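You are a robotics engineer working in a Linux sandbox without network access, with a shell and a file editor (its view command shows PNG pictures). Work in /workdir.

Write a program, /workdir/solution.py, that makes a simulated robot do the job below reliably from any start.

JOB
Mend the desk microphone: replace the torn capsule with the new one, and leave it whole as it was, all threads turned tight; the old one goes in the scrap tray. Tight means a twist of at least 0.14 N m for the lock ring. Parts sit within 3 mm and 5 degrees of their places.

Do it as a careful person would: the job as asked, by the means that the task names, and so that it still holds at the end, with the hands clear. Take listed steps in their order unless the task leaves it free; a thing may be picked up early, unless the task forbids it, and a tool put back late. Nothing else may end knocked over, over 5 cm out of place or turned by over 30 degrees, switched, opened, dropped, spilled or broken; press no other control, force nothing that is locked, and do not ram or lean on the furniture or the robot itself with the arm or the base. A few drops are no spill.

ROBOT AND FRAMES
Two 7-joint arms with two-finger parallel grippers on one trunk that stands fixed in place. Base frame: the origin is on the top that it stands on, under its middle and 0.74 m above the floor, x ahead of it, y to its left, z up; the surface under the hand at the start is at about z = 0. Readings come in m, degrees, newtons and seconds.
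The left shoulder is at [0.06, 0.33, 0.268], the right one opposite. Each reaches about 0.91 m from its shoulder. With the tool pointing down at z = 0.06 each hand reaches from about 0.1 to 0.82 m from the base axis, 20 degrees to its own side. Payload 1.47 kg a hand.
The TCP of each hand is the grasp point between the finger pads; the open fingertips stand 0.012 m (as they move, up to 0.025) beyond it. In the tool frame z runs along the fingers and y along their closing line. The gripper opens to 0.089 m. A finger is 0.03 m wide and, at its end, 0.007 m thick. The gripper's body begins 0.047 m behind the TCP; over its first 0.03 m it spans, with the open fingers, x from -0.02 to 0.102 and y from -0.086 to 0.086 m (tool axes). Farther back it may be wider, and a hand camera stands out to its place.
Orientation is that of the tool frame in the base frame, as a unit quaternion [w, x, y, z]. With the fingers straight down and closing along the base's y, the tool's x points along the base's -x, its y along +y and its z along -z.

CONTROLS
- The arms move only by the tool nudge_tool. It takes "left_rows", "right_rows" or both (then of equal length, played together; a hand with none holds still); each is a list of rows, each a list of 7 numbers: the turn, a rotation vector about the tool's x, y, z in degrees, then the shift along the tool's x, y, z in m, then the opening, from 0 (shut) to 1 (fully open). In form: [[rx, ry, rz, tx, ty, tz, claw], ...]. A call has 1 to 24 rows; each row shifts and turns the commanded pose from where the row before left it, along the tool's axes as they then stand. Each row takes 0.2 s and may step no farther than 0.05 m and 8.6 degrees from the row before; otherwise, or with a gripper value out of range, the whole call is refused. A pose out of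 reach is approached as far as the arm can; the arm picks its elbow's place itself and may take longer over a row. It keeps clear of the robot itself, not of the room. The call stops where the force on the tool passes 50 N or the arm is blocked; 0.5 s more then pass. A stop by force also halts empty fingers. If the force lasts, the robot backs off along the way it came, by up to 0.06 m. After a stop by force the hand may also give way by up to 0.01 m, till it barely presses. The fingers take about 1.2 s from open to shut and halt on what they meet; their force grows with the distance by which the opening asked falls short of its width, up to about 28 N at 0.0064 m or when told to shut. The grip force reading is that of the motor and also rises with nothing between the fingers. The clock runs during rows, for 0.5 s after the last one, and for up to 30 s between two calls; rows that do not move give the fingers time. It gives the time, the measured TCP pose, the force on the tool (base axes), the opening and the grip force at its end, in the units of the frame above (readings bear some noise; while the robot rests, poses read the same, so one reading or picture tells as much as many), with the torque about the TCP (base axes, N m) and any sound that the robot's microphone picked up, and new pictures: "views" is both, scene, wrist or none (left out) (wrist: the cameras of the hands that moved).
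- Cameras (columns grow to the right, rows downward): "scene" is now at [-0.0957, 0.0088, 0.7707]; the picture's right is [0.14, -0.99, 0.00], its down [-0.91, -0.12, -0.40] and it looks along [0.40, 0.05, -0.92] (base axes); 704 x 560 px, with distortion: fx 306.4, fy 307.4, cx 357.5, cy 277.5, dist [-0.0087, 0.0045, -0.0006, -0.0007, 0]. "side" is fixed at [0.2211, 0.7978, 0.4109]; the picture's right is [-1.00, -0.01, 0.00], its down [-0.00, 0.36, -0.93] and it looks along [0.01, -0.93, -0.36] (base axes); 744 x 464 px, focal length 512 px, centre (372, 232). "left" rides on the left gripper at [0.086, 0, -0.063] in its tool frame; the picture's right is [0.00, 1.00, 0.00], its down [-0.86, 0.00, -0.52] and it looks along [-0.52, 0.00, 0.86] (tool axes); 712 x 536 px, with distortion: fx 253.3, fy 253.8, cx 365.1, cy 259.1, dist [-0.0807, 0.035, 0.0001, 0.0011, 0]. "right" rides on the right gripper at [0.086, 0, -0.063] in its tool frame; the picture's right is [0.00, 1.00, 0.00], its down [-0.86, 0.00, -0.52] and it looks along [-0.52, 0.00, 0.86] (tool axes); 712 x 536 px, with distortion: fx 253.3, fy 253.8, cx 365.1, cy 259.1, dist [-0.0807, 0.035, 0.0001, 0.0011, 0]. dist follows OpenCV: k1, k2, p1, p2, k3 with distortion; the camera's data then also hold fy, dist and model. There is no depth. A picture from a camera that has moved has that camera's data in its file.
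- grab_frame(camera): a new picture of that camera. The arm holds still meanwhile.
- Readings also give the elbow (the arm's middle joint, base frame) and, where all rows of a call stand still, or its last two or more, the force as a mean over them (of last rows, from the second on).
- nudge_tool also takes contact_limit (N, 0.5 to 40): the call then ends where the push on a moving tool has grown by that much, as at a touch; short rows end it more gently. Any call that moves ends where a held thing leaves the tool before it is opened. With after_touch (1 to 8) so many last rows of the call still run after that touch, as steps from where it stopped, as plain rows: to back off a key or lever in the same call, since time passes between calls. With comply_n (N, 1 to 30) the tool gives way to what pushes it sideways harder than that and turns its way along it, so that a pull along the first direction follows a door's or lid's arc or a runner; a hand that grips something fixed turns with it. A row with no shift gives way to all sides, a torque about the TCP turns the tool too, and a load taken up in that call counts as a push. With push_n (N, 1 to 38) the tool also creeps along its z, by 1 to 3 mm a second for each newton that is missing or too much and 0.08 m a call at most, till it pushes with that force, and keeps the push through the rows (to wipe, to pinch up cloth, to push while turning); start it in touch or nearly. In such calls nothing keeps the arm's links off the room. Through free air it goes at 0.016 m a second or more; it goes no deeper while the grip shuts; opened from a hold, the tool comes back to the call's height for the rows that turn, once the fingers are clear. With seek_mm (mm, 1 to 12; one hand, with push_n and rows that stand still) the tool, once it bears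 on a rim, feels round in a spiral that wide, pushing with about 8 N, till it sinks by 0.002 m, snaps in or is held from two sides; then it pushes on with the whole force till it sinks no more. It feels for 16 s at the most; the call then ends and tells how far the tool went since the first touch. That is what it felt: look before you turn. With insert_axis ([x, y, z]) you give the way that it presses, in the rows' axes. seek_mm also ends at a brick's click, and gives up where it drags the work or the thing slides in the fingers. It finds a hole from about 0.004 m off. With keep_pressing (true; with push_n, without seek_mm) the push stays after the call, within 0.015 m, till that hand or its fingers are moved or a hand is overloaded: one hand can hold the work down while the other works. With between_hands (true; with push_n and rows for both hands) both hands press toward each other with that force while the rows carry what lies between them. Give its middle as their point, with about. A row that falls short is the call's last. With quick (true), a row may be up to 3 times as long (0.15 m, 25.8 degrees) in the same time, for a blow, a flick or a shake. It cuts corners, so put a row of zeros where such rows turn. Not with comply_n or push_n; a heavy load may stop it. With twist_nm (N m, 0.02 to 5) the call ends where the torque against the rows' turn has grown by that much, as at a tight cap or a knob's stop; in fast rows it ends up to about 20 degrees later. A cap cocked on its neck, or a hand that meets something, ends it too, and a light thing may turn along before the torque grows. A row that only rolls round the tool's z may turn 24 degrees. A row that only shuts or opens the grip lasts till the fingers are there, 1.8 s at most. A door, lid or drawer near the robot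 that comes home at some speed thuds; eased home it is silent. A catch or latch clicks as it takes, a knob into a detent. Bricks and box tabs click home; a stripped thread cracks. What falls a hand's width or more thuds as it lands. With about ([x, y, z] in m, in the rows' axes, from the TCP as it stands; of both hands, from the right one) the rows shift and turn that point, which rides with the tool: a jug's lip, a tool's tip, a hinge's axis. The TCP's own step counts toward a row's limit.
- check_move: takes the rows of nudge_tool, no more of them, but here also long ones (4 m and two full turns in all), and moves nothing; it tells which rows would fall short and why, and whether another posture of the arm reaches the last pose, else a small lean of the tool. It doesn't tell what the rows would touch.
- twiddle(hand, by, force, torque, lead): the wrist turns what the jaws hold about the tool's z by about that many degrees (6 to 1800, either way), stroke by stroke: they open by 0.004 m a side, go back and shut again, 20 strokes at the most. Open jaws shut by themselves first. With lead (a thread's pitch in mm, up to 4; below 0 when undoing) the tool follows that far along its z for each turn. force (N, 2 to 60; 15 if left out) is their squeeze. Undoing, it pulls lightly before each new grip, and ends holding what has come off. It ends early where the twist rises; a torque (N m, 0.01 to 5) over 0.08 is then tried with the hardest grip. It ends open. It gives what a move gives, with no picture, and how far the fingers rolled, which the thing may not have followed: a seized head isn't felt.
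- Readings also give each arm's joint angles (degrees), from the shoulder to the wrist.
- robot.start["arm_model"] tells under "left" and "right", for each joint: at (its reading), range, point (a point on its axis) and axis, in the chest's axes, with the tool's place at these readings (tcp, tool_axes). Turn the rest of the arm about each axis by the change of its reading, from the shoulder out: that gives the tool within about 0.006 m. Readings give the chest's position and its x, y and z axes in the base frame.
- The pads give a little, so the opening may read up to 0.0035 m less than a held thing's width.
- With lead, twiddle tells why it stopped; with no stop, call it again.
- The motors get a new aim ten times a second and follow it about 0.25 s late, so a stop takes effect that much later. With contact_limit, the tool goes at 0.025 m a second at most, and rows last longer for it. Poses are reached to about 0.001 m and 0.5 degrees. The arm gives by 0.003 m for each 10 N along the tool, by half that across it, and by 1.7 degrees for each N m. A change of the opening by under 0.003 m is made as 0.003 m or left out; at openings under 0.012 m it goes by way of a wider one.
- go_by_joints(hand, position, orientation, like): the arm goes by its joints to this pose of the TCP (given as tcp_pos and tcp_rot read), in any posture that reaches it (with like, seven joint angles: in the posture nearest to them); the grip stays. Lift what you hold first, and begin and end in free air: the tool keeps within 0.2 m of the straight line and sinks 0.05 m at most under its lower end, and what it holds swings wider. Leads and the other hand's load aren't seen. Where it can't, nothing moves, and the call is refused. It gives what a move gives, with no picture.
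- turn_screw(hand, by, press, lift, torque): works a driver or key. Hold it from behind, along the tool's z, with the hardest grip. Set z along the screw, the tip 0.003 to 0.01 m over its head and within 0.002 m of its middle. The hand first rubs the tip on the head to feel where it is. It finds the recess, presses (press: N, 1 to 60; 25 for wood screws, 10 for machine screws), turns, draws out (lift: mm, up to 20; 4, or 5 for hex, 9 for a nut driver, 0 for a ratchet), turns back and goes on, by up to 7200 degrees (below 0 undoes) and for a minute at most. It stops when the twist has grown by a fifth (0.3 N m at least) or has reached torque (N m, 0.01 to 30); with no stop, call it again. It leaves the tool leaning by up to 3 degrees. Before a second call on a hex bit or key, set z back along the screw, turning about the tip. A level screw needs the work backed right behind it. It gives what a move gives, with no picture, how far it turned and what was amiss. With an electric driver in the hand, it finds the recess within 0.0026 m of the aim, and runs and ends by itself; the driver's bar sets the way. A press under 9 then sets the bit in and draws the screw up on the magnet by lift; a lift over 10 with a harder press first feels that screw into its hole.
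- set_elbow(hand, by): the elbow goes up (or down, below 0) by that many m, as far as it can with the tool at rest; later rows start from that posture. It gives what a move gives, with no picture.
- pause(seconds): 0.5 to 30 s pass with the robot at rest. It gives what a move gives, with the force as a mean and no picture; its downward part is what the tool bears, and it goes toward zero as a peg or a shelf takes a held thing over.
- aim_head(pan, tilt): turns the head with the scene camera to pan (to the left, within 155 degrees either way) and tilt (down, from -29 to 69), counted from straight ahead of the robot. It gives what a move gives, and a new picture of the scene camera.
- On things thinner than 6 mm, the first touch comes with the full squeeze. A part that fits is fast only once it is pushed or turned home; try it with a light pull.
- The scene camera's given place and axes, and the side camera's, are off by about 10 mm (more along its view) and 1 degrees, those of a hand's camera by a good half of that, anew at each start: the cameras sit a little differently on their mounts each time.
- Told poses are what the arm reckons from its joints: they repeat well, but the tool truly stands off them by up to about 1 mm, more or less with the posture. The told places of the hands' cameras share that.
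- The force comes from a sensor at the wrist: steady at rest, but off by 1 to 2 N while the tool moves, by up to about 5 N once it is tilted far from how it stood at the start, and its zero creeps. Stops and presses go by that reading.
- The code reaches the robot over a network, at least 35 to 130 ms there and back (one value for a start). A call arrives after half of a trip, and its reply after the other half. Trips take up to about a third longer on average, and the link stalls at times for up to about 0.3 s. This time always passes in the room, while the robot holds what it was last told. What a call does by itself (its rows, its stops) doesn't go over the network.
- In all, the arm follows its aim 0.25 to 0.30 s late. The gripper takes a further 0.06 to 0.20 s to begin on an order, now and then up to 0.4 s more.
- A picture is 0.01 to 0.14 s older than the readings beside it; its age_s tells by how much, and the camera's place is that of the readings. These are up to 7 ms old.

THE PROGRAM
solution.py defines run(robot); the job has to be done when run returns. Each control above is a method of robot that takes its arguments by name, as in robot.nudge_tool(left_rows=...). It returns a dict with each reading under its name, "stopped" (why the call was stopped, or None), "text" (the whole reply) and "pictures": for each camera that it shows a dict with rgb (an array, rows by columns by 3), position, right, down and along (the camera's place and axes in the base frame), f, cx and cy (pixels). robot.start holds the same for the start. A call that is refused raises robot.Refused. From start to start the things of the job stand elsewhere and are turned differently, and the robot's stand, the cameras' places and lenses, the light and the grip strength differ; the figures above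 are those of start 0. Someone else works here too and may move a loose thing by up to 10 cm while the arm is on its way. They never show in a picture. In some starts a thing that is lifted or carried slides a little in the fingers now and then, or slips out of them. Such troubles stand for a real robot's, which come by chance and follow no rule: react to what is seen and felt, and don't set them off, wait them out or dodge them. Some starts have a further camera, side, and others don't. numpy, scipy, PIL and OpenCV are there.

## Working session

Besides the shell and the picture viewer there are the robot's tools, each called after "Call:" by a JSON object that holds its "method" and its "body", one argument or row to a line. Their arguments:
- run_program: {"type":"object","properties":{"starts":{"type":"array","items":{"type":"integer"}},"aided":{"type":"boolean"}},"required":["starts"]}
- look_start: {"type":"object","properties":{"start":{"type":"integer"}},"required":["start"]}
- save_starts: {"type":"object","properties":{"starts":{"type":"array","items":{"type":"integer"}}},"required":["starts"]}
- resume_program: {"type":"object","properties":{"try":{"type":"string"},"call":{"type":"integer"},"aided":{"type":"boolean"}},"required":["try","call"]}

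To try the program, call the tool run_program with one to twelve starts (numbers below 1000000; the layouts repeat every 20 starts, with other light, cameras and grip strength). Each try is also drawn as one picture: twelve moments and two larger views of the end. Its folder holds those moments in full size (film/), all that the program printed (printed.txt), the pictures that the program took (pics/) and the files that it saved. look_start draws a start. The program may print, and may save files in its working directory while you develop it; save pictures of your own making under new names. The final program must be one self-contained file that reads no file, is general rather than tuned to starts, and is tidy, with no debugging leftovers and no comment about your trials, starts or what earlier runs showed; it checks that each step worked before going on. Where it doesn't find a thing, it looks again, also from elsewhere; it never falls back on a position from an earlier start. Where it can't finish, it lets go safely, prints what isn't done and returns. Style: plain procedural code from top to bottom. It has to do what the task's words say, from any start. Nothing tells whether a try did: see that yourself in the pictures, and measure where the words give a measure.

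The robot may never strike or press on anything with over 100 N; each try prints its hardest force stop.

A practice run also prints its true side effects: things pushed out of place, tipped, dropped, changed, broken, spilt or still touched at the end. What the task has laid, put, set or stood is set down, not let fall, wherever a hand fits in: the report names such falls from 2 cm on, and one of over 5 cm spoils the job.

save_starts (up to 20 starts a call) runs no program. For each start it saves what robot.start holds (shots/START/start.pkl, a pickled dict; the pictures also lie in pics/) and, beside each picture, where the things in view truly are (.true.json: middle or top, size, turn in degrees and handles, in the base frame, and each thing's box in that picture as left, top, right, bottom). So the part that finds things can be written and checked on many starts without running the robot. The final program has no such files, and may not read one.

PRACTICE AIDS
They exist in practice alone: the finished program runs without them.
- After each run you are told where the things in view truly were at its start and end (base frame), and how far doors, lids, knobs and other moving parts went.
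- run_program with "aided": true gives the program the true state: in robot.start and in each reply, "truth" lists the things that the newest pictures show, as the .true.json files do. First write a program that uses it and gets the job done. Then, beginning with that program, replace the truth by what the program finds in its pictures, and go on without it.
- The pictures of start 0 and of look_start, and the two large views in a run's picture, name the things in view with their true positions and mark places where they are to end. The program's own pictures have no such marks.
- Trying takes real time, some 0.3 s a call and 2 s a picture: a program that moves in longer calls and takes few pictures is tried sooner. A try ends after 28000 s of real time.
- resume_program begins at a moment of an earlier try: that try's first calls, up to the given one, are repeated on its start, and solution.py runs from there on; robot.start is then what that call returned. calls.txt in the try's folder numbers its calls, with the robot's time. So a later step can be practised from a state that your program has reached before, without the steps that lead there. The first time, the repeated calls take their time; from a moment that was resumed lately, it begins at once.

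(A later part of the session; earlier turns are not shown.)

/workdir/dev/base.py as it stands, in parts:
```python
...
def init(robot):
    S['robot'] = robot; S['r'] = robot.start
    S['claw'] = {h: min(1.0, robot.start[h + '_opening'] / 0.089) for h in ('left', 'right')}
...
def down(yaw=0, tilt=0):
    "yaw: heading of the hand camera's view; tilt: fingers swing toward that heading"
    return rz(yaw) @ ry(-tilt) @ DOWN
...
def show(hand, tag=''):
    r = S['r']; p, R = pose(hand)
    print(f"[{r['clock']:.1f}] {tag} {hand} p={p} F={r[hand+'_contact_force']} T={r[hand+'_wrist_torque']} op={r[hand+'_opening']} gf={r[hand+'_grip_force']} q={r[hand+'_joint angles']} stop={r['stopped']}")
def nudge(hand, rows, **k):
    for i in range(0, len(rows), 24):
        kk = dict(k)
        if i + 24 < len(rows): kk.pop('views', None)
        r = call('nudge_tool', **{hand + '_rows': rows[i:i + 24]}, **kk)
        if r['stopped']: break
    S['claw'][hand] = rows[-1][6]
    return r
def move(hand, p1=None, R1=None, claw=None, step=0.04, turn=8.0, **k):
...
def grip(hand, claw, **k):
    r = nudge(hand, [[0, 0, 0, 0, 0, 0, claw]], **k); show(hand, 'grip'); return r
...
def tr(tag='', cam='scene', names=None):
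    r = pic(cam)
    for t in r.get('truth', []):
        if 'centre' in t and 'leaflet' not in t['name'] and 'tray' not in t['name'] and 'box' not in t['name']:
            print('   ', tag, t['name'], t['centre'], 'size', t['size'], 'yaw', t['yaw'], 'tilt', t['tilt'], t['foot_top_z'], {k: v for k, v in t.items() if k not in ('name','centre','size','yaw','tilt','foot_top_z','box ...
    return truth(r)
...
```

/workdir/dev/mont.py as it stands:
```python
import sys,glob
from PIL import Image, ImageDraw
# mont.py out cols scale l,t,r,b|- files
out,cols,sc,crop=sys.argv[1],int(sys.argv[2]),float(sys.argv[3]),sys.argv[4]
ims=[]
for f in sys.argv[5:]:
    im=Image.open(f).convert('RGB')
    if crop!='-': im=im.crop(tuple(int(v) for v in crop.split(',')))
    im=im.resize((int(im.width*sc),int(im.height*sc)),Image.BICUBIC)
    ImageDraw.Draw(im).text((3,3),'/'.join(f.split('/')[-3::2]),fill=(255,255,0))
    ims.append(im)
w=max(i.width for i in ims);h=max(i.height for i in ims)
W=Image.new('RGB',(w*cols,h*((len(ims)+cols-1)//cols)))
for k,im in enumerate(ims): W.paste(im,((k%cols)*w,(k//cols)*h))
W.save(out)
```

View /workdir/my/m.png

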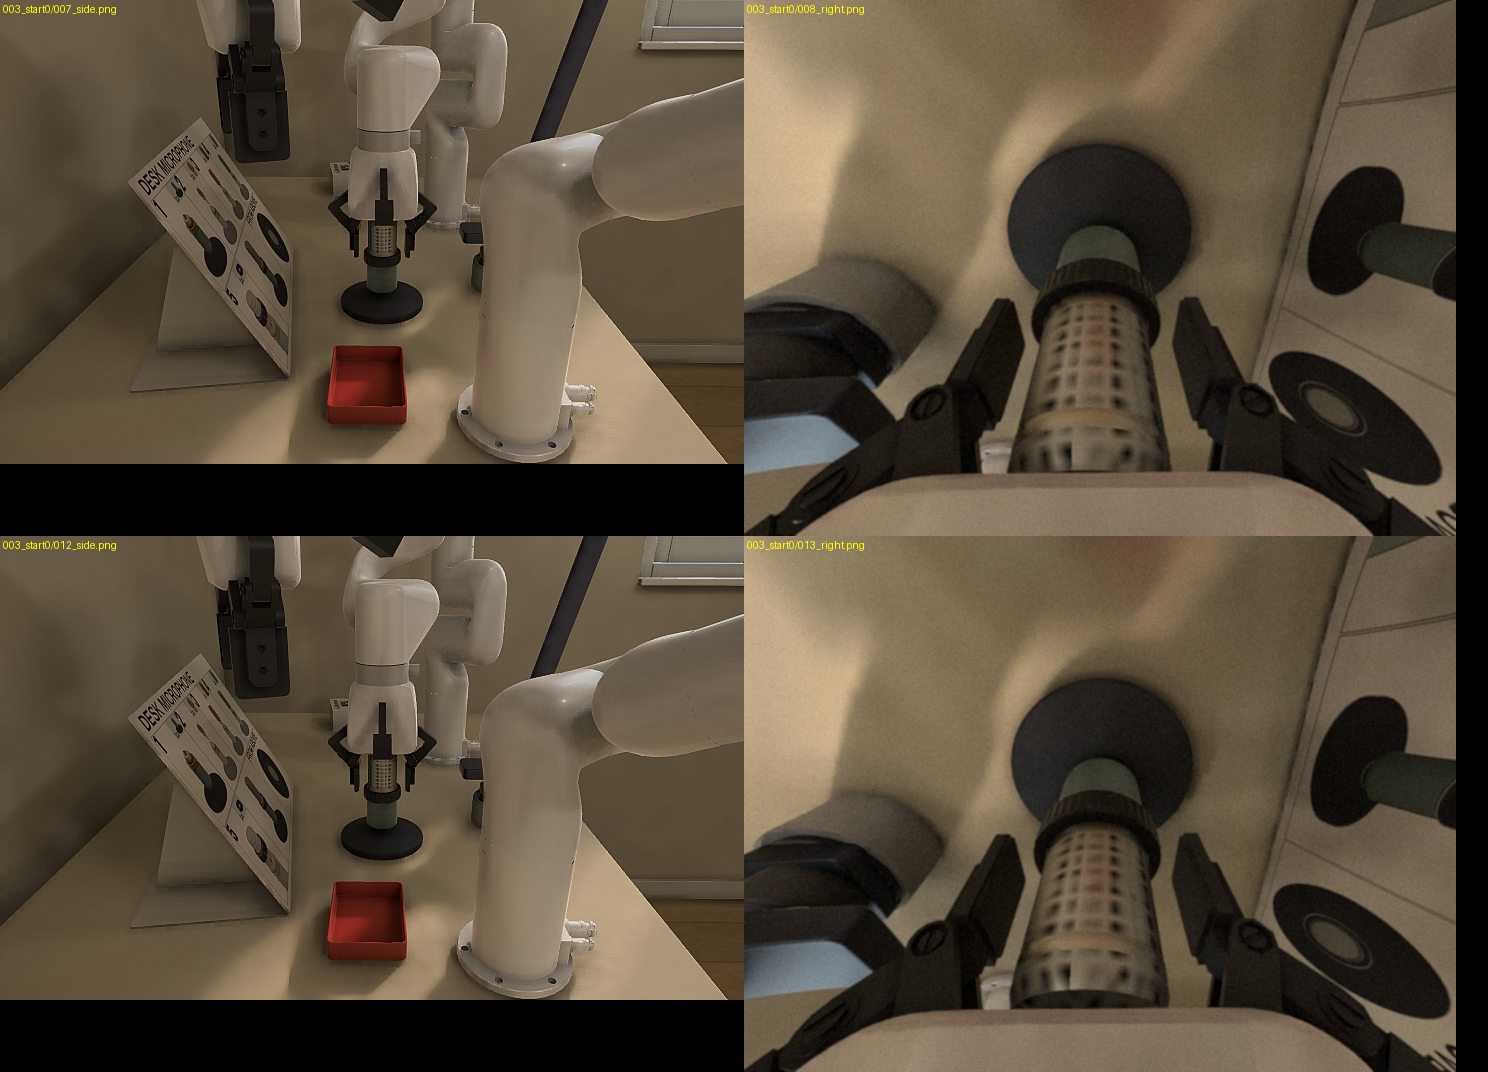

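```bash
cd /workdir; cat > solution.py <<'E'
import sys; sys.path.insert(0,'/workdir/dev')
from base import *
def run(robot):
    init(robot)
    h='right'
    m=np.array([0.206,0.066,0.107])
    move(h,m,down(-170),claw=0.8)
    grip(h,0.0)
    for i in range(6):
        nudge(h,[[0,0,-1.5,0,0,0,0]]); show(h,'roll')
    tr(cam='side')
    for k in range(8):
        for j in range(2):
            r=nudge(h,[[0,0,-15,0,0,-0.0015*15/360,0]]*4); show(h,'roll')
        T=tr(cam='side')
        grip(h,0.8)
        m[2]=T['lock ring']['centre'][2]+0.022
        move(h,m,down(-170),turn=20)
        grip(h,0.0)
        nudge(h,[[0,0,0,0,0,-0.0015,0]]); show(h,'pull')
        nudge(h,[[0,0,0,0,0,0.0015,0]]); show(h,'back')
E
```

```text
(no output)
```

Call:
{"method": "resume_program", "body": {
  "try": "003_start0",
  "call": 7,
  "aided": true
}}

```text
start 0: the program ran to its end; ended at 104 s after 73 calls; force stops 0; side effects: cm ring is still touched; picture: runs/004_start0/film.png
truly, at the start (base frame, m): microphone body middle [0.206, 0.066, 0.053], turned -37.0 degrees; mesh grille middle [0.206, 0.066, 0.119], turned -37.0 degrees; new capsule middle [0.264, -0.273, 0.007], turned -11.0 degrees; lock ring middle [0.206, 0.066, 0.085], turned -37.0 degrees; scrap tray top [0.225, 0.28, 0.003], turned -90.0 degrees; microphone leaflet middle [0.447, 0.067, 0.133], turned -82.0 degrees; scrap tray middle [0.225, 0.28, 0.013], turned -90.0 degrees
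truly, at the end (base frame, m): microphone body middle [0.206, 0.066, 0.053], turned -37.0 degrees; mesh grille middle [0.206, 0.066, 0.119], turned -37.0 degrees; new capsule middle [0.264, -0.273, 0.007], turned -11.0 degrees; lock ring middle [0.206, 0.066, 0.088], turned -147.0 degrees; scrap tray top [0.225, 0.28, 0.003], turned -90.0 degrees; microphone leaflet middle [0.447, 0.067, 0.133], turned -82.0 degrees; scrap tray middle [0.225, 0.28, 0.013], turned -90.0 degrees; silica gel box middle [0.295, 0.62, 0.03], turned -99.0 degrees
028, 0.014, 0.038] yaw -11.0 tilt 92 [-0.001, 0.014] {}
     lock ring [0.206, 0.066, 0.087] size [0.057, 0.057, 0.016] yaw 94.0 tilt 0 [0.079, 0.095] {}
[87.2] grip right p=[0.2057 0.0661 0.1101] F=[0.0, -0.2, 0.1] T=[0.03, 0.0, 0.0] op=0.0708 gf=0.0 q=[36.3, 1.6, 33.6, 136.6, -1.5, 42.0, -59.2] stop=None
[89.2] move err=[-0.2 -0.2 -0.4] ang=0.55 right p=[0.2058 0.0658 0.1086] F=[-0.3, -0.2, 0.0] T=[0.02, -0.03, -0.02] op=0.0708 gf=0.0 q=[38.3, 1.7, 31.4, 136.8, -1.1, 41.6, 61.0] stop=None
[91.2] grip right p=[0.2058 0.0659 0.1087] F=[-0.1, -0.2, 0.4] T=[0.01, -0.01, -0.01] op=0.0568 gf=27.0 q=[38.2, 1.7, 31.5, 136.8, -1.1, 41.6, 60.6] stop=None
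[92.0] pull right p=[0.2058 0.0658 0.1088] F=[0.6, 2.2, -5.1] T=[0.03, -0.07, 0.0] op=0.0563 gf=26.9 q=[38.2, 1.7, 31.5, 136.8, -1.0, 41.6, 60.6] stop=None
[92.8] back right p=[0.2058 0.0658 0.1087] F=[-0.3, -0.6, 0.1] T=[0.0, -0.01, 0.0] op=0.0568 gf=26.9 q=[38.2, 1.7, 31.5, 136.8, -1.0, 41.6, 60.6] stop=None
[94.2] roll right p=[0.2057 0.066  0.1089] F=[-0.5, -0.1, 0.2] T=[0.0, -0.01, 0.02] op=0.0563 gf=27.5 q=[36.9, 1.9, 32.8, 136.6, -1.3, 41.9, 0.8] stop=None
[96.4] roll right p=[0.2055 0.066  0.1091] F=[-0.1, 0.6, 0.1] T=[0.01, -0.02, 0.02] op=0.0563 gf=27.0 q=[35.7, 1.9, 34.2, 136.6, -1.7, 42.0, -58.7] stop=None
     microphone body [0.206, 0.066, 0.053] size [0.132, 0.132, 0.106] yaw -37.0 tilt 0 [0.0, 0.106] {}
     mesh grille [0.206, 0.066, 0.119] size [0.049, 0.049, 0.066] yaw -37.0 tilt 0 [0.086, 0.152] {}
     new capsule [0.264, -0.273, 0.007] size [0.028, 0.014, 0.038] yaw -11.0 tilt 92 [-0.001, 0.014] {}
     lock ring [0.206, 0.066, 0.088] size [0.057, 0.057, 0.016] yaw -147.0 tilt 0 [0.08, 0.096] {}
[98.5] grip right p=[0.206  0.0656 0.1098] F=[0.1, 0.0, 0.0] T=[0.0, 0.02, 0.0] op=0.0708 gf=0.0 q=[35.6, 1.7, 34.2, 136.7, -1.5, 42.1, -58.9] stop=None
[100.3] move err=[-0.6  0.3 -0.6] ang=0.27 right p=[0.2054 0.0663 0.1094] F=[-0.2, 0.0, 0.0] T=[0.0, -0.02, 0.01] op=0.0708 gf=0.0 q=[37.9, 1.7, 32.0, 136.7, -1.5, 41.8, 61.2] stop=None
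[102.2] grip right p=[0.2055 0.066  0.1095] F=[0.0, 0.0, 0.2] T=[-0.01, -0.01, 0.0] op=0.0568 gf=27.2 q=[37.9, 1.6, 32.0, 136.7, -1.5, 41.9, 61.1] stop=None
[103.0] pull right p=[0.2055 0.066  0.1095] F=[0.8, 2.3, -5.0] T=[0.04, -0.05, 0.0] op=0.0568 gf=27.2 q=[37.9, 1.6, 32.0, 136.8, -1.5, 41.9, 61.1] stop=None
[103.8] back right p=[0.2055 0.066  0.1095] F=[-0.4, -0.6, 0.0] T=[-0.01, -0.03, 0.0] op=0.0568 gf=27.3 q=[37.9, 1.6, 32.0, 136.7, -1.5, 41.9, 61.1] stop=None
```

```bash
cd /workdir; grep -v -E "mesh grille|new capsule|microphone body" runs/004_start0/printed.txt | sed 's/q=.*//' | head -60 | cut -c1-150
```

```text
[16.8] move err=[ 0.1 -0.3 -0.3] ang=0.19 right p=[0.2061 0.0657 0.1067] F=[0.0, 0.0, 0.1] T=[-0.02, -0.01, -0.02] op=0.0708 gf=0.1 
[18.5] grip right p=[0.2061 0.0662 0.1074] F=[0.0, 0.1, 0.2] T=[-0.02, 0.0, -0.02] op=0.0568 gf=26.7 
[19.3] roll right p=[0.2061 0.0662 0.1074] F=[-0.3, 0.0, 0.2] T=[0.03, 0.0, -0.26] op=0.0568 gf=26.9 
[20.1] roll right p=[0.2061 0.0662 0.1074] F=[-0.2, 0.2, 0.0] T=[-0.02, 0.0, -0.23] op=0.0568 gf=27.6 
[21.0] roll right p=[0.2061 0.0662 0.1074] F=[-0.2, 0.1, 0.0] T=[0.02, 0.01, -0.24] op=0.0568 gf=27.2 
[21.8] roll right p=[0.2061 0.0662 0.1074] F=[-0.2, 0.2, -0.1] T=[-0.01, 0.0, -0.24] op=0.0568 gf=27.5 
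[22.6] roll right p=[0.2061 0.0662 0.1074] F=[-0.4, 0.2, -0.1] T=[0.0, -0.04, -0.22] op=0.0568 gf=27.2 
[23.4] roll right p=[0.2061 0.0662 0.1074] F=[-0.3, 0.2, 0.0] T=[-0.01, -0.02, -0.22] op=0.0568 gf=27.5 
     lock ring [0.206, 0.066, 0.085] size [0.057, 0.057, 0.016] yaw -28.0 tilt 0 [0.077, 0.093] {}
[24.9] roll right p=[0.2058 0.0664 0.1076] F=[-0.1, 2.3, 0.1] T=[0.03, 0.0, -0.04] op=0.0568 gf=27.4 
[26.3] roll right p=[0.2056 0.0663 0.1078] F=[-0.4, 0.6, 0.3] T=[0.01, -0.03, -0.02] op=0.0568 gf=27.3 
     lock ring [0.206, 0.066, 0.085] size [0.057, 0.057, 0.016] yaw 92.0 tilt 0 [0.077, 0.093] {}
[27.6] grip right p=[0.2068 0.0662 0.1086] F=[0.1, -0.1, 0.0] T=[0.01, 0.02, -0.01] op=0.0713 gf=0.0 
[29.8] move err=[-0.9 -0.6 -0.3] ang=0.35 right p=[0.2051 0.0654 0.1067] F=[-0.1, 0.0, -0.3] T=[-0.02, 0.0, -0.01] op=0.0713 gf=0.1 
[32.0] grip right p=[0.205  0.0662 0.1071] F=[-0.1, -0.1, 0.1] T=[0.01, -0.03, 0.0] op=0.0563 gf=27.4 
[32.8] pull right p=[0.205  0.0662 0.1071] F=[0.4, 1.0, -2.6] T=[0.03, -0.04, 0.0] op=0.0563 gf=27.2 
[33.6] back right p=[0.205  0.0662 0.1071] F=[-0.2, -0.3, -0.1] T=[-0.02, -0.02, -0.01] op=0.0563 gf=26.9 
[35.0] roll right p=[0.2055 0.0653 0.1073] F=[0.5, -0.6, -0.1] T=[0.02, 0.02, -0.03] op=0.0563 gf=27.1 
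[36.4] roll right p=[0.2063 0.0656 0.1073] F=[2.4, 0.2, -0.4] T=[0.02, 0.01, -0.03] op=0.0563 gf=27.0 
     lock ring [0.206, 0.066, 0.086] size [0.057, 0.057, 0.016] yaw -148.0 tilt 0 [0.078, 0.094] {}
[37.7] grip right p=[0.2051 0.0656 0.1074] F=[-0.2, -0.1, 0.0] T=[0.01, -0.04, -0.01] op=0.0708 gf=0.0 
[39.5] move err=[ 0.6  0.5 -0.3] ang=0.21 right p=[0.2066 0.0665 0.1077] F=[-0.1, -0.1, 0.0] T=[0.01, -0.01, -0.01] op=0.0708 gf=0.0 
[41.5] grip right p=[0.2064 0.0663 0.1079] F=[-0.1, -0.1, 0.3] T=[0.01, -0.02, 0.0] op=0.0568 gf=27.0 
[42.3] pull right p=[0.2064 0.0663 0.1079] F=[0.9, 2.3, -4.9] T=[0.03, -0.03, -0.01] op=0.0568 gf=27.0 
[43.1] back right p=[0.2064 0.0663 0.1079] F=[-0.3, -0.3, 0.0] T=[-0.03, -0.01, -0.01] op=0.0568 gf=27.0 
[44.5] roll right p=[0.2061 0.0666 0.1082] F=[-0.8, 0.1, 0.1] T=[0.02, -0.01, 0.02] op=0.0568 gf=27.0 
[45.9] roll right p=[0.2054 0.0666 0.1085] F=[-2.7, 0.7, -0.3] T=[0.01, -0.04, -0.04] op=0.0568 gf=26.9 
     lock ring [0.206, 0.066, 0.086] size [0.057, 0.057, 0.016] yaw -28.0 tilt 0 [0.078, 0.094] {}
[47.2] grip right p=[0.2064 0.0668 0.1092] F=[-0.1, 0.0, 0.0] T=[0.01, -0.01, -0.01] op=0.0713 gf=0.0 
[49.2] move err=[-0.2 -0.1 -0.1] ang=0.29 right p=[0.2058 0.0659 0.1079] F=[0.0, -0.1, -0.3] T=[0.02, 0.0, -0.01] op=0.0713 gf=0.1 
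[51.1] grip right p=[0.2056 0.066  0.1079] F=[-0.5, 2.9, -0.2] T=[-0.07, -0.07, -0.02] op=0.0563 gf=26.7 
[52.0] pull right p=[0.2056 0.066  0.108 ] F=[0.3, 4.9, -2.8] T=[-0.06, -0.05, 0.0] op=0.0563 gf=27.2 
[52.8] back right p=[0.2056 0.066  0.108 ] F=[-0.2, 3.7, -0.2] T=[-0.15, -0.08, 0.01] op=0.0563 gf=27.9 
[54.2] roll right p=[0.2057 0.0658 0.1082] F=[0.0, 0.3, 0.0] T=[0.0, -0.24, -0.02] op=0.0563 gf=28.0 
[55.6] roll right p=[0.2059 0.0659 0.1083] F=[-0.1, 0.2, 0.3] T=[-0.03, 0.0, -0.03] op=0.0563 gf=27.8 
     lock ring [0.206, 0.066, 0.086] size [0.057, 0.057, 0.016] yaw 93.0 tilt 0 [0.078, 0.094] {}
[56.9] grip right p=[0.2059 0.0659 0.1083] F=[-0.1, -0.2, 0.1] T=[0.02, -0.01, -0.01] op=0.0708 gf=0.1 
[58.7] move err=[ 0.  -0.6 -0.1] ang=0.42 right p=[0.206  0.0654 0.1079] F=[-0.1, -0.2, 0.1] T=[0.02, 0.0, 0.01] op=0.0708 gf=0.0 
[60.6] grip right p=[0.2059 0.0661 0.1083] F=[-0.3, 3.1, 0.1] T=[-0.07, -0.02, -0.01] op=0.0563 gf=27.3 
[61.5] pull right p=[0.2059 0.066  0.1083] F=[0.2, 4.0, -2.5] T=[-0.02, -0.05, -0.01] op=0.0563 gf=26.8 
[62.3] back right p=[0.2059 0.0661 0.1083] F=[-0.4, 3.2, -0.1] T=[-0.08, -0.05, -0.01] op=0.0563 gf=26.7 
[63.7] roll right p=[0.2058 0.0661 0.1084] F=[-0.6, 2.8, -0.4] T=[0.05, -0.02, -0.02] op=0.0563 gf=27.0 
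[65.1] roll right p=[0.2058 0.0659 0.1086] F=[-0.6, 2.7, -0.1] T=[0.12, -0.17, -0.02] op=0.0563 gf=27.2 
     lock ring [0.206, 0.066, 0.087] size [0.057, 0.057, 0.016] yaw -147.0 tilt 0 [0.079, 0.095] {}
[66.4] grip right p=[0.2057 0.0652 0.1084] F=[-0.2, -0.1, 0.0] T=[0.0, -0.02, -0.02] op=0.0708 gf=0.1 
[68.5] move err=[-0.1  0.5 -0.1] ang=0.33 right p=[0.2059 0.0665 0.1089] F=[-0.2, 0.0, -0.1] T=[0.01, -0.02, -0.01] op=0.0708 gf=0.1 
[70.4] grip right p=[0.206  0.0662 0.1091] F=[-0.3, -0.3, 0.2] T=[0.03, -0.03, 0.0] op=0.0568 gf=27.2 
[71.2] pull right p=[0.206  0.0662 0.1091] F=[0.8, 2.4, -5.1] T=[0.03, -0.06, -0.01] op=0.0568 gf=27.0 
[72.1] back right p=[0.206  0.0662 0.1091] F=[-0.2, -0.5, -0.3] T=[0.01, -0.01, -0.02] op=0.0568 gf=26.9 
[73.5] roll right p=[0.2058 0.0663 0.1093] F=[-0.3, -0.1, -0.1] T=[-0.02, -0.03, 0.02] op=0.0568 gf=27.0 
[75.7] roll right p=[0.2057 0.0663 0.1094] F=[-2.4, 0.9, -2.1] T=[0.05, -0.05, 0.02] op=0.0568 gf=27.0 
     lock ring [0.206, 0.066, 0.087] size [0.057, 0.057, 0.016] yaw -27.0 tilt 0 [0.079, 0.095] {}
[77.7] grip right p=[0.2067 0.0665 0.1098] F=[-0.1, -0.2, 0.2] T=[0.02, 0.0, -0.02] op=0.0713 gf=0.1 
[79.5] move err=[-0.3 -0.1  0.6] ang=0.16 right p=[0.2057 0.0659 0.1096] F=[-0.3, -0.2, -0.1] T=[0.04, -0.03, -0.01] op=0.0713 gf=0.2 
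[81.5] grip right p=[0.2058 0.066  0.1097] F=[-0.5, -0.2, 0.3] T=[0.03, -0.06, -0.01] op=0.0563 gf=27.3 
[82.3] pull right p=[0.2057 0.066  0.1097] F=[0.1, 0.9, -2.7] T=[0.04, -0.04, -0.01] op=0.0563 gf=26.8 
[83.1] back right p=[0.2057 0.066  0.1097] F=[-0.4, -0.5, 0.0] T=[0.03, -0.02, -0.02] op=0.0563 gf=27.1 
[84.5] roll right p=[0.2057 0.0661 0.1099] F=[0.1, -0.5, 0.1] T=[0.04, -0.01, -0.01] op=0.0563 gf=26.5 
[85.9] roll right p=[0.2057 0.0661 0.11  ] F=[0.1, -0.1, 0.3] T=[0.01, -0.03, 0.0] op=0.0563 gf=27.2 
     lock ring [0.206, 0.066, 0.087] size [0.057, 0.057, 0.016] yaw 94.0 tilt 0 [0.079, 0.095] {}
```

```bash
cd /workdir; cat > dev/base.py <<'E'
import numpy as np, cv2, pickle, os, sys
from scipy.spatial.transform import Rotation as Rot
np.set_printoptions(precision=4, suppress=True, linewidth=160)
S = {}
def init(robot):
    S['robot'] = robot; S['r'] = robot.start
    S['claw'] = {h: min(1.0, robot.start[h + '_opening'] / 0.089) if robot.start[h+'_grip_force']<5 else 0.0 for h in ('left', 'right')}
    S['cmd'] = {h: pose(h) for h in ('left', 'right')}
def pose(hand, r=None):
    r = r or S['r']
    w, x, y, z = r[hand + '_tcp_rot']
    return np.array(r[hand + '_tcp_pos'], float), Rot.from_quat([x, y, z, w]).as_matrix()
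def rz(d): return Rot.from_euler('z', d, degrees=True).as_matrix()
def ry(d): return Rot.from_euler('y', d, degrees=True).as_matrix()
def rx(d): return Rot.from_euler('x', d, degrees=True).as_matrix()
DOWN = np.diag([-1., 1, -1])
def down(yaw=0, tilt=0):
    return rz(yaw) @ ry(-tilt) @ DOWN
def rows_to(p, R, p1, R1, claw, step=0.04, turn=8.0, n=None):
    rv = Rot.from_matrix(R.T @ R1).as_rotvec()
    n = n or max(1, int(np.ceil(max(np.linalg.norm(p1 - p) / step, np.degrees(np.linalg.norm(rv)) / turn))))
    rows = []
    for i in range(n):
        Ri = R @ Rot.from_rotvec(rv * i / n).as_matrix()
        rows.append([*np.degrees(rv / n), *(Ri.T @ (p1 - p) / n), claw])
    return [[float(v) for v in r] for r in rows]
def call(name, **k):
    r = getattr(S['robot'], name)(**k)
    if 'left_tcp_pos' in r: S['r'] = r
    if name in ('twiddle','go_by_joints'): S['cmd'][k['hand']]=pose(k['hand'])
    return r
def show(hand, tag='', q=False):
    r = S['r']; p, R = pose(hand); pc,Rc=S['cmd'][hand]
    print(f"[{r['clock']:.1f}] {tag} {hand[0]} p={p} e={np.round(1000*(p-pc),1)} a={np.degrees(Rot.from_matrix(Rc.T@R).magnitude()):.1f} F={r[hand+'_contact_force']} T={r[hand+'_wrist_torque']} op={r[hand+'_opening']} gf={r[hand+'_grip_force']}", r[hand+'_joint angles'] if q else '', (r['stopped'] or '')[:90], [l for l in r['text'].split('\n') if 'sound' in l.lower() or 'heard' in l.lower()] or '')
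def nudge(hand, rows, **k):
    for i in range(0, len(rows), 24):
        r = call('nudge_tool', **{hand + '_rows': rows[i:i + 24]}, **k)
        p,R=S['cmd'][hand]
        for w in rows[i:i+24]:
            p=p+R@np.array(w[3:6]); R=R@Rot.from_rotvec(w[:3],degrees=True).as_matrix()
        S['cmd'][hand]=(p,R)
        if r['stopped'] or 'push_n' in k or 'comply_n' in k or np.linalg.norm(p-pose(hand)[0])>0.004:
            if not r['stopped']: extra(r)
            S['cmd'][hand]=pose(hand)
            break
    S['claw'][hand] = rows[-1][6]
    return r
def move(hand, p1=None, R1=None, claw=None, step=0.04, turn=8.0, q=False, **k):
    p, R = S['cmd'][hand]
    p1 = p if p1 is None else np.array(p1, float)
    R1 = R if R1 is None else R1
    claw = S['claw'][hand] if claw is None else claw
    r = nudge(hand, rows_to(p, R, p1, R1, claw, step, turn), **k)
    show(hand, 'move', q)
    return r
def by(hand, d, **k):
    return move(hand, S['cmd'][hand][0]+np.array(d), **k)
def grip(hand, claw, **k):
    r = nudge(hand, [[0, 0, 0, 0, 0, 0, claw]], **k); show(hand, 'grip'); return r
def roll(hand, deg, lead=0, per=20, **k):
    n=int(np.ceil(abs(deg)/per))
    r=nudge(hand,[[0,0,deg/n,0,0,lead*deg/n/360,S['claw'][hand]]]*n,**k); show(hand,f'roll{deg}'); return r
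CAM_P = np.array([0.086, 0, -0.063]); CAM_A = np.array([-0.52, 0, 0.855])
def cam_at(target, dist, R):
    return np.array(target) - dist * (R @ CAM_A) - R @ CAM_P
def truth(r=None):
    r = r or S['r']
    return {t['name']: t for t in r.get('truth', []) if 'centre' in t}
def pic(cam):
    return call('grab_frame', camera=cam)
def tr(cam='side', names=None):
    r = pic(cam)
    for t in r.get('truth', []):
        if 'centre' in t and (any(n in t['name'] for n in names) if names else ('leaflet' not in t['name'] and 'tray' not in t['name'] and 'box' not in t['name'])):
            print('    ', t['name'], t['centre'], 'size', t['size'], 'yaw', t['yaw'], 'tilt', t['tilt'], t['foot_top_z'])
    return truth(r)
def extra(r):
    print('    TEXT:', ' | '.join(l for l in r['text'].split('\n') if not l.startswith(('left_', 'right_', 'chest', 'head pan', 'clock'))))
def weigh(h):
    call('pause',seconds=1.0); show(h,'weigh')
E
cat > solution.py <<'E'
import sys; sys.path.insert(0,'/workdir/dev')
from base import *
def run(robot):
    init(robot)
    h='right'
    m=np.array([0.206,0.066,0.107])
    for k in range(14):
        roll(h,-180,0.001)
        z0=pose(h)[0][2]
        nudge(h,[[0,0,0,0,0,-0.0015,0]]); show(h,'pull')
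        f=S['r'][h+'_contact_force'][2]
        T=tr(names=['ring'])
        if f>-1.2: break
        nudge(h,[[0,0,0,0,0,0.0015,0]])
        grip(h,0.8)
        roll(h,180)
        grip(h,0.0)
    by(h,[0,0,0.005],contact_limit=5); tr(names=['ring','grille']); pic(h)
    by(h,[0,0,0.08],step=0.01,contact_limit=5); tr(names=['ring','grille']); pic(h); weigh(h)
E
```

```text
(no output)
```

Call:
{"method": "resume_program", "body": {
  "try": "004_start0",
  "call": 73,
  "aided": true
}}

```text
start 0: the program ran to its end; ended at 105 s after 10 calls; force stops 0; side effects: cm ring is still touched; picture: runs/005_start0/film.png
truly, at the start (base frame, m): microphone body middle [0.206, 0.066, 0.053], turned -37.0 degrees; mesh grille middle [0.206, 0.066, 0.119], turned -37.0 degrees; new capsule middle [0.264, -0.273, 0.007], turned -11.0 degrees; lock ring middle [0.206, 0.066, 0.085], turned -37.0 degrees; scrap tray top [0.225, 0.28, 0.003], turned -90.0 degrees; microphone leaflet middle [0.447, 0.067, 0.133], turned -82.0 degrees; scrap tray middle [0.225, 0.28, 0.013], turned -90.0 degrees
truly, at the end (base frame, m): microphone body middle [0.206, 0.066, 0.053], turned -37.0 degrees; mesh grille middle [0.205, 0.066, 0.119], turned -37.0 degrees; new capsule middle [0.264, -0.273, 0.007], turned -11.0 degrees; lock ring middle [0.205, 0.066, 0.175], turned -27.0 degrees; scrap tray top [0.225, 0.28, 0.003], turned -90.0 degrees; microphone leaflet middle [0.447, 0.067, 0.133], turned -82.0 degrees; scrap tray middle [0.225, 0.28, 0.013], turned -90.0 degrees; silica gel box middle [0.295, 0.62, 0.03], turned -99.0 degrees
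[97.4] roll-180 r p=[0.2059 0.0655 0.1108] e=[-0.  -0.7  1.4] a=0.5 F=[0.3, -0.1, -0.3] T=[0.0, 0.04, 0.0] op=0.0563 gf=27.1   
[98.2] pull r p=[0.2055 0.0658 0.1116] e=[-0.4 -0.4  0.7] a=0.4 F=[0.2, -0.1, -0.1] T=[0.02, 0.01, -0.01] op=0.0563 gf=27.2   
     lock ring [0.205, 0.065, 0.09] size [0.057, 0.057, 0.016] yaw -27.0 tilt 0 [0.082, 0.098]
[99.2] move r p=[0.2055 0.0656 0.1166] e=[-0.4 -0.6  0.7] a=0.4 F=[0.0, -0.4, -0.4] T=[0.05, -0.01, -0.01] op=0.0563 gf=27.3   
     mesh grille [0.205, 0.066, 0.119] size [0.049, 0.049, 0.066] yaw -37.0 tilt 0 [0.086, 0.152]
     lock ring [0.205, 0.065, 0.095] size [0.057, 0.057, 0.016] yaw -27.0 tilt 0 [0.087, 0.103]
[103.2] move r p=[0.2053 0.0656 0.197 ] e=[-0.6 -0.6  1.1] a=0.4 F=[-0.1, -0.2, -0.3] T=[0.02, -0.03, -0.01] op=0.0563 gf=27.2   
     mesh grille [0.205, 0.066, 0.119] size [0.049, 0.049, 0.066] yaw -37.0 tilt 0 [0.086, 0.152]
     lock ring [0.205, 0.066, 0.175] size [0.057, 0.057, 0.016] yaw -27.0 tilt 0 [0.167, 0.184]
[105.0] weigh r p=[0.2052 0.0656 0.1968] e=[-0.7 -0.6  0.9] a=0.4 F=[0.1, -0.1, -0.2] T=[0.02, 0.01, -0.02] op=0.0563 gf=27.4
```

```bash
cd /workdir; d=$(ls -d runs/* | tail -1); echo $d; grep -v grip $d/printed.txt | cut -c1-170; tail -1 $d/calls.txt
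```

```text
runs/005_start0
[97.4] roll-180 r p=[0.2059 0.0655 0.1108] e=[-0.  -0.7  1.4] a=0.5 F=[0.3, -0.1, -0.3] T=[0.0, 0.04, 0.0] op=0.0563 gf=27.1   
[98.2] pull r p=[0.2055 0.0658 0.1116] e=[-0.4 -0.4  0.7] a=0.4 F=[0.2, -0.1, -0.1] T=[0.02, 0.01, -0.01] op=0.0563 gf=27.2   
     lock ring [0.205, 0.065, 0.09] size [0.057, 0.057, 0.016] yaw -27.0 tilt 0 [0.082, 0.098]
[99.2] move r p=[0.2055 0.0656 0.1166] e=[-0.4 -0.6  0.7] a=0.4 F=[0.0, -0.4, -0.4] T=[0.05, -0.01, -0.01] op=0.0563 gf=27.3   
     mesh grille [0.205, 0.066, 0.119] size [0.049, 0.049, 0.066] yaw -37.0 tilt 0 [0.086, 0.152]
     lock ring [0.205, 0.065, 0.095] size [0.057, 0.057, 0.016] yaw -27.0 tilt 0 [0.087, 0.103]
[103.2] move r p=[0.2053 0.0656 0.197 ] e=[-0.6 -0.6  1.1] a=0.4 F=[-0.1, -0.2, -0.3] T=[0.02, -0.03, -0.01] op=0.0563 gf=27.2   
     mesh grille [0.205, 0.066, 0.119] size [0.049, 0.049, 0.066] yaw -37.0 tilt 0 [0.086, 0.152]
     lock ring [0.205, 0.066, 0.175] size [0.057, 0.057, 0.016] yaw -27.0 tilt 0 [0.167, 0.184]
[105.0] weigh r p=[0.2052 0.0656 0.1968] e=[-0.7 -0.6  0.9] a=0.4 F=[0.1, -0.1, -0.2] T=[0.02, 0.01, -0.02] op=0.0563 gf=27.4   
83 105.0 s pause
```

```bash
cd /workdir; cat > solution.py <<'E'
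import sys; sys.path.insert(0,'/workdir/dev')
from base import *
def run(robot):
    init(robot)
    h='right'
    R=down(-90)
    move(h,[0.28,-0.1,0.2],R)
    move(h,[0.28,-0.1,0.04])
    by(h,[0,0,-0.02],step=0.003,contact_limit=2)
    grip(h,0.9); by(h,[0,0,0.04]); tr(h)
    by(h,[0,0,0.13])
    move(h,[0.2055,0.066,0.2]); tr(h)
    move(h,[0.2055,0.066,0.13])
    grip(h,0.45); grip(h,0.0)
    for i in range(5):
        by(h,[0,0,0.002])
    tr()
    by(h,[0,0,0.07],step=0.01); tr(); tr(h); weigh(h)
    move(h,[0.19,-0.11,0.21]); move(h,[0.19,-0.11,0.055])
    by(h,[0,0,-0.02],step=0.003,contact_limit=2)
    grip(h,0.8); by(h,[0,0,0.05]); tr(h); by(h,[0,0,0.1])
    move(h,[0.2055,0.066,0.2]); tr(h)
    move(h,[0.2055,0.066,0.13]); tr(h); tr()
E
```

```text
(no output)
```

Call:
{"method": "resume_program", "body": {
  "try": "005_start0",
  "call": 83,
  "aided": true
}}

```text
start 0: the program ran to its end; ended at 144 s after 34 calls; force stops 0; side effects: none; picture: runs/006_start0/film.png
truly, at the start (base frame, m): microphone body middle [0.206, 0.066, 0.053], turned -37.0 degrees; mesh grille middle [0.206, 0.066, 0.119], turned -37.0 degrees; new capsule middle [0.264, -0.273, 0.007], turned -11.0 degrees; lock ring middle [0.206, 0.066, 0.085], turned -37.0 degrees; scrap tray top [0.225, 0.28, 0.003], turned -90.0 degrees; microphone leaflet middle [0.447, 0.067, 0.133], turned -82.0 degrees; scrap tray middle [0.225, 0.28, 0.013], turned -90.0 degrees
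truly, at the end (base frame, m): microphone body middle [0.206, 0.066, 0.053], turned -37.0 degrees; pop screen middle [0.206, 0.066, 0.117], turned -37.0 degrees; mesh grille middle [0.19, -0.11, 0.033], turned -36.0 degrees; new capsule middle [0.264, -0.273, 0.007], turned -11.0 degrees; lock ring middle [0.28, -0.101, 0.008], turned 172.0 degrees; scrap tray top [0.225, 0.28, 0.003], turned -90.0 degrees; microphone leaflet middle [0.447, 0.067, 0.133], turned -82.0 degrees; scrap tray middle [0.225, 0.28, 0.013], turned -90.0 degrees; silica gel box middle [0.295, 0.62, 0.03], turned -99.0 degrees
.2] T=[-0.01, 0.04, 0.0] op=0.0715 gf=0.0   
[139.7] move r p=[ 0.1905 -0.1095  0.094 ] e=[ 0.3 -0.4 -0.3] a=0.3 F=[-0.1, 0.2, 0.1] T=[-0.03, -0.02, -0.02] op=0.0715 gf=0.1   
     microphone body [0.206, 0.066, 0.053] size [0.132, 0.132, 0.106] yaw -37.0 tilt 0 [0.0, 0.106]
     pop screen [0.206, 0.066, 0.117] size [0.037, 0.037, 0.05] yaw -37.0 tilt 0 [0.092, 0.142]
     mesh grille [0.19, -0.11, 0.033] size [0.049, 0.049, 0.066] yaw -36.0 tilt 0 [0.0, 0.066]
     new capsule [0.264, -0.273, 0.007] size [0.028, 0.014, 0.038] yaw -11.0 tilt 92 [-0.001, 0.014]
     lock ring [0.28, -0.101, 0.008] size [0.057, 0.057, 0.016] yaw 172.0 tilt 0 [0.0, 0.016]
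[141.0] move r p=[ 0.1912 -0.1092  0.1952] e=[ 1.  -0.1  0.9] a=0.3 F=[0.3, -0.1, 0.4] T=[0.02, 0.03, -0.01] op=0.0715 gf=0.0   
[142.6] move r p=[0.2065 0.066  0.2001] e=[ 1.  -0.   0.1] a=0.2 F=[0.0, -0.3, 0.0] T=[0.04, 0.0, -0.01] op=0.0715 gf=0.1   
     microphone body [0.206, 0.066, 0.053] size [0.132, 0.132, 0.106] yaw -37.0 tilt 0 [0.0, 0.106]
     pop screen [0.206, 0.066, 0.117] size [0.037, 0.037, 0.05] yaw -37.0 tilt 0 [0.092, 0.142]
     mesh grille [0.19, -0.11, 0.033] size [0.049, 0.049, 0.066] yaw -36.0 tilt 0 [0.0, 0.066]
     new capsule [0.264, -0.273, 0.007] size [0.028, 0.014, 0.038] yaw -11.0 tilt 92 [-0.001, 0.014]
     lock ring [0.28, -0.101, 0.008] size [0.057, 0.057, 0.016] yaw 172.0 tilt 0 [0.0, 0.016]
[143.7] move r p=[0.2066 0.0659 0.1305] e=[ 1.1 -0.1  0.5] a=0.2 F=[-0.1, 0.2, 0.0] T=[-0.05, -0.01, 0.0] op=0.0715 gf=0.2   
     microphone body [0.206, 0.066, 0.053] size [0.132, 0.132, 0.106] yaw -37.0 tilt 0 [0.0, 0.106]
     pop screen [0.206, 0.066, 0.117] size [0.037, 0.037, 0.05] yaw -37.0 tilt 0 [0.092, 0.142]
     mesh grille [0.19, -0.11, 0.033] size [0.049, 0.049, 0.066] yaw -36.0 tilt 0 [0.0, 0.066]
     new capsule [0.264, -0.273, 0.007] size [0.028, 0.014, 0.038] yaw -11.0 tilt 92 [-0.001, 0.014]
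     lock ring [0.28, -0.101, 0.008] size [0.057, 0.057, 0.016] yaw 172.0 tilt 0 [0.0, 0.016]
     microphone body [0.206, 0.066, 0.053] size [0.132, 0.132, 0.106] yaw -37.0 tilt 0 [0.0, 0.106]
     pop screen [0.206, 0.066, 0.117] size [0.037, 0.037, 0.05] yaw -37.0 tilt 0 [0.092, 0.142]
     mesh grille [0.19, -0.11, 0.033] size [0.049, 0.049, 0.066] yaw -36.0 tilt 0 [0.0, 0.066]
     new capsule [0.264, -0.273, 0.007] size [0.028, 0.014, 0.038] yaw -11.0 tilt 92 [-0.001, 0.014]
     lock ring [0.28, -0.101, 0.008] size [0.057, 0.057, 0.016] yaw 172.0 tilt 0 [0.0, 0.016]
```

```bash
cd /workdir; d=$(ls -d runs/* | tail -1); echo $d; grep -v -E "new capsule|microphone body" $d/printed.txt | cut -c1-170 | head -34; tail -1 $d/calls.txt; python3 dev/mont.py my/m.png 3 1.5 150,60,580,480 $(ls $d/pics/*_right.png | grep -v 000_)
```

```text
runs/006_start0
[109.6] move r p=[ 0.2799 -0.1005  0.2008] e=[-0.1 -0.5  0.8] a=0.2 F=[0.0, 0.0, -0.1] T=[0.0, 0.02, -0.01] op=0.0563 gf=27.1   
[111.0] move r p=[ 0.2809 -0.1003  0.0406] e=[ 0.9 -0.3  0.6] a=0.2 F=[0.1, -0.1, -0.2] T=[0.0, 0.03, -0.01] op=0.0563 gf=27.2   
[112.8] move r p=[ 0.2799 -0.1004  0.029 ] e=[0. 0. 0.] a=0.0 F=[-0.1, 0.0, -0.3] T=[-0.02, -0.01, -0.02] op=0.0563 gf=26.5  stopped in row 6 (right hand): the force on t
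[114.2] grip r p=[ 0.2801 -0.1004  0.0291] e=[0.2 0.  0.1] a=0.0 F=[0.0, 0.1, 0.0] T=[-0.02, 0.01, -0.02] op=0.0796 gf=0.0   
[115.3] move r p=[ 0.2798 -0.0998  0.0692] e=[-0.1  0.6  0.2] a=0.3 F=[-0.3, 0.2, 0.3] T=[-0.03, -0.05, 0.01] op=0.0796 gf=0.0   
     mesh grille [0.205, 0.066, 0.119] size [0.049, 0.049, 0.066] yaw -37.0 tilt 0 [0.086, 0.152]
     lock ring [0.28, -0.101, 0.008] size [0.057, 0.057, 0.016] yaw 172.0 tilt 0 [0.0, 0.016]
[116.8] move r p=[ 0.2806 -0.1     0.1994] e=[0.7 0.4 0.4] a=0.1 F=[-0.3, -0.1, 0.2] T=[0.01, -0.02, -0.01] op=0.0796 gf=0.0   
[119.2] move r p=[0.2071 0.0663 0.2003] e=[1.6 0.3 0.3] a=0.1 F=[-0.2, -0.1, 0.2] T=[0.01, -0.02, -0.02] op=0.0796 gf=0.0   
     mesh grille [0.205, 0.066, 0.119] size [0.049, 0.049, 0.066] yaw -37.0 tilt 0 [0.086, 0.152]
     lock ring [0.28, -0.101, 0.008] size [0.057, 0.057, 0.016] yaw 172.0 tilt 0 [0.0, 0.016]
[121.1] move r p=[0.2065 0.0668 0.1303] e=[1.  0.8 0.3] a=0.1 F=[-0.1, 0.1, 0.0] T=[-0.03, -0.01, 0.0] op=0.0796 gf=0.1   
[123.0] grip r p=[0.2065 0.0668 0.1303] e=[1.  0.8 0.3] a=0.1 F=[-0.1, 0.1, 0.2] T=[-0.04, -0.01, 0.0] op=0.0436 gf=15.9   
[124.3] grip r p=[0.2065 0.0668 0.1304] e=[1.  0.8 0.4] a=0.1 F=[0.0, 0.0, 0.4] T=[-0.02, 0.0, -0.01] op=0.0436 gf=26.9   
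[125.2] move r p=[0.2063 0.0667 0.1323] e=[0.8 0.7 0.3] a=0.1 F=[-0.1, 0.0, -0.2] T=[0.0, -0.02, -0.02] op=0.0436 gf=27.1   
[126.0] move r p=[0.2065 0.0668 0.1343] e=[1.  0.8 0.3] a=0.1 F=[-0.1, -0.2, -0.4] T=[0.03, 0.0, -0.03] op=0.0436 gf=27.1   
[126.8] move r p=[0.2062 0.0669 0.1361] e=[0.7 0.9 0.1] a=0.1 F=[-0.1, 0.2, -0.4] T=[-0.03, -0.01, -0.01] op=0.0436 gf=27.3   
[127.6] move r p=[0.2065 0.0665 0.1382] e=[1.  0.5 0.2] a=0.0 F=[0.0, 0.0, -0.7] T=[-0.01, 0.01, -0.01] op=0.0436 gf=26.8   
[128.4] move r p=[0.2063 0.0666 0.1402] e=[0.8 0.6 0.2] a=0.1 F=[-0.1, 0.0, -0.4] T=[-0.02, 0.0, -0.02] op=0.0436 gf=27.7   
     mesh grille [0.206, 0.065, 0.129] size [0.049, 0.049, 0.066] yaw -36.0 tilt 0 [0.096, 0.162]
     lock ring [0.28, -0.101, 0.008] size [0.057, 0.057, 0.016] yaw 172.0 tilt 0 [0.0, 0.016]
[130.7] move r p=[0.2065 0.0663 0.2102] e=[1.  0.3 0.2] a=0.1 F=[-0.3, 0.1, -0.6] T=[-0.02, -0.05, -0.03] op=0.0436 gf=27.2   
     pop screen [0.206, 0.066, 0.117] size [0.037, 0.037, 0.05] yaw -37.0 tilt 0 [0.092, 0.142]
     mesh grille [0.206, 0.065, 0.199] size [0.049, 0.049, 0.066] yaw -36.0 tilt 0 [0.166, 0.232]
     lock ring [0.28, -0.101, 0.008] size [0.057, 0.057, 0.016] yaw 172.0 tilt 0 [0.0, 0.016]
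     pop screen [0.206, 0.066, 0.117] size [0.037, 0.037, 0.05] yaw -37.0 tilt 0 [0.092, 0.142]
     mesh grille [0.206, 0.065, 0.199] size [0.049, 0.049, 0.066] yaw -36.0 tilt 0 [0.166, 0.232]
     lock ring [0.28, -0.101, 0.008] size [0.057, 0.057, 0.016] yaw 172.0 tilt 0 [0.0, 0.016]
[132.5] weigh r p=[0.2064 0.0663 0.21  ] e=[ 0.9  0.3 -0. ] a=0.1 F=[0.0, -0.1, -0.3] T=[0.01, 0.0, -0.03] op=0.0436 gf=27.2   
[134.1] move r p=[ 0.1906 -0.1094  0.2097] e=[ 0.6  0.6 -0.3] a=0.1 F=[-0.2, 0.1, -0.4] T=[-0.03, -0.01, -0.02] op=0.0436 gf=26.9   
[135.5] move r p=[ 0.1913 -0.1094  0.0553] e=[1.3 0.6 0.3] a=0.1 F=[0.1, 0.3, -0.4] T=[-0.04, 0.0, -0.01] op=0.0436 gf=27.0   
[137.2] move r p=[ 0.1902 -0.1091  0.0443] e=[0. 0. 0.] a=0.0 F=[-0.3, -0.1, 0.6] T=[0.0, -0.01, -0.01] op=0.0436 gf=26.7  stopped in row 6 (right hand): the force on the
[138.7] grip r p=[ 0.1902 -0.1091  0.0443] e=[0. 0. 0.] a=0.0 F=[0.2, 0.0, 0.2] T=[-0.01, 0.04, 0.0] op=0.0715 gf=0.0   
[139.7] move r p=[ 0.1905 -0.1095  0.094 ] e=[ 0.3 -0.4 -0.3] a=0.3 F=[-0.1, 0.2, 0.1] T=[-0.03, -0.02, -0.02] op=0.0715 gf=0.1   
117 143.9 s grab_frame
```

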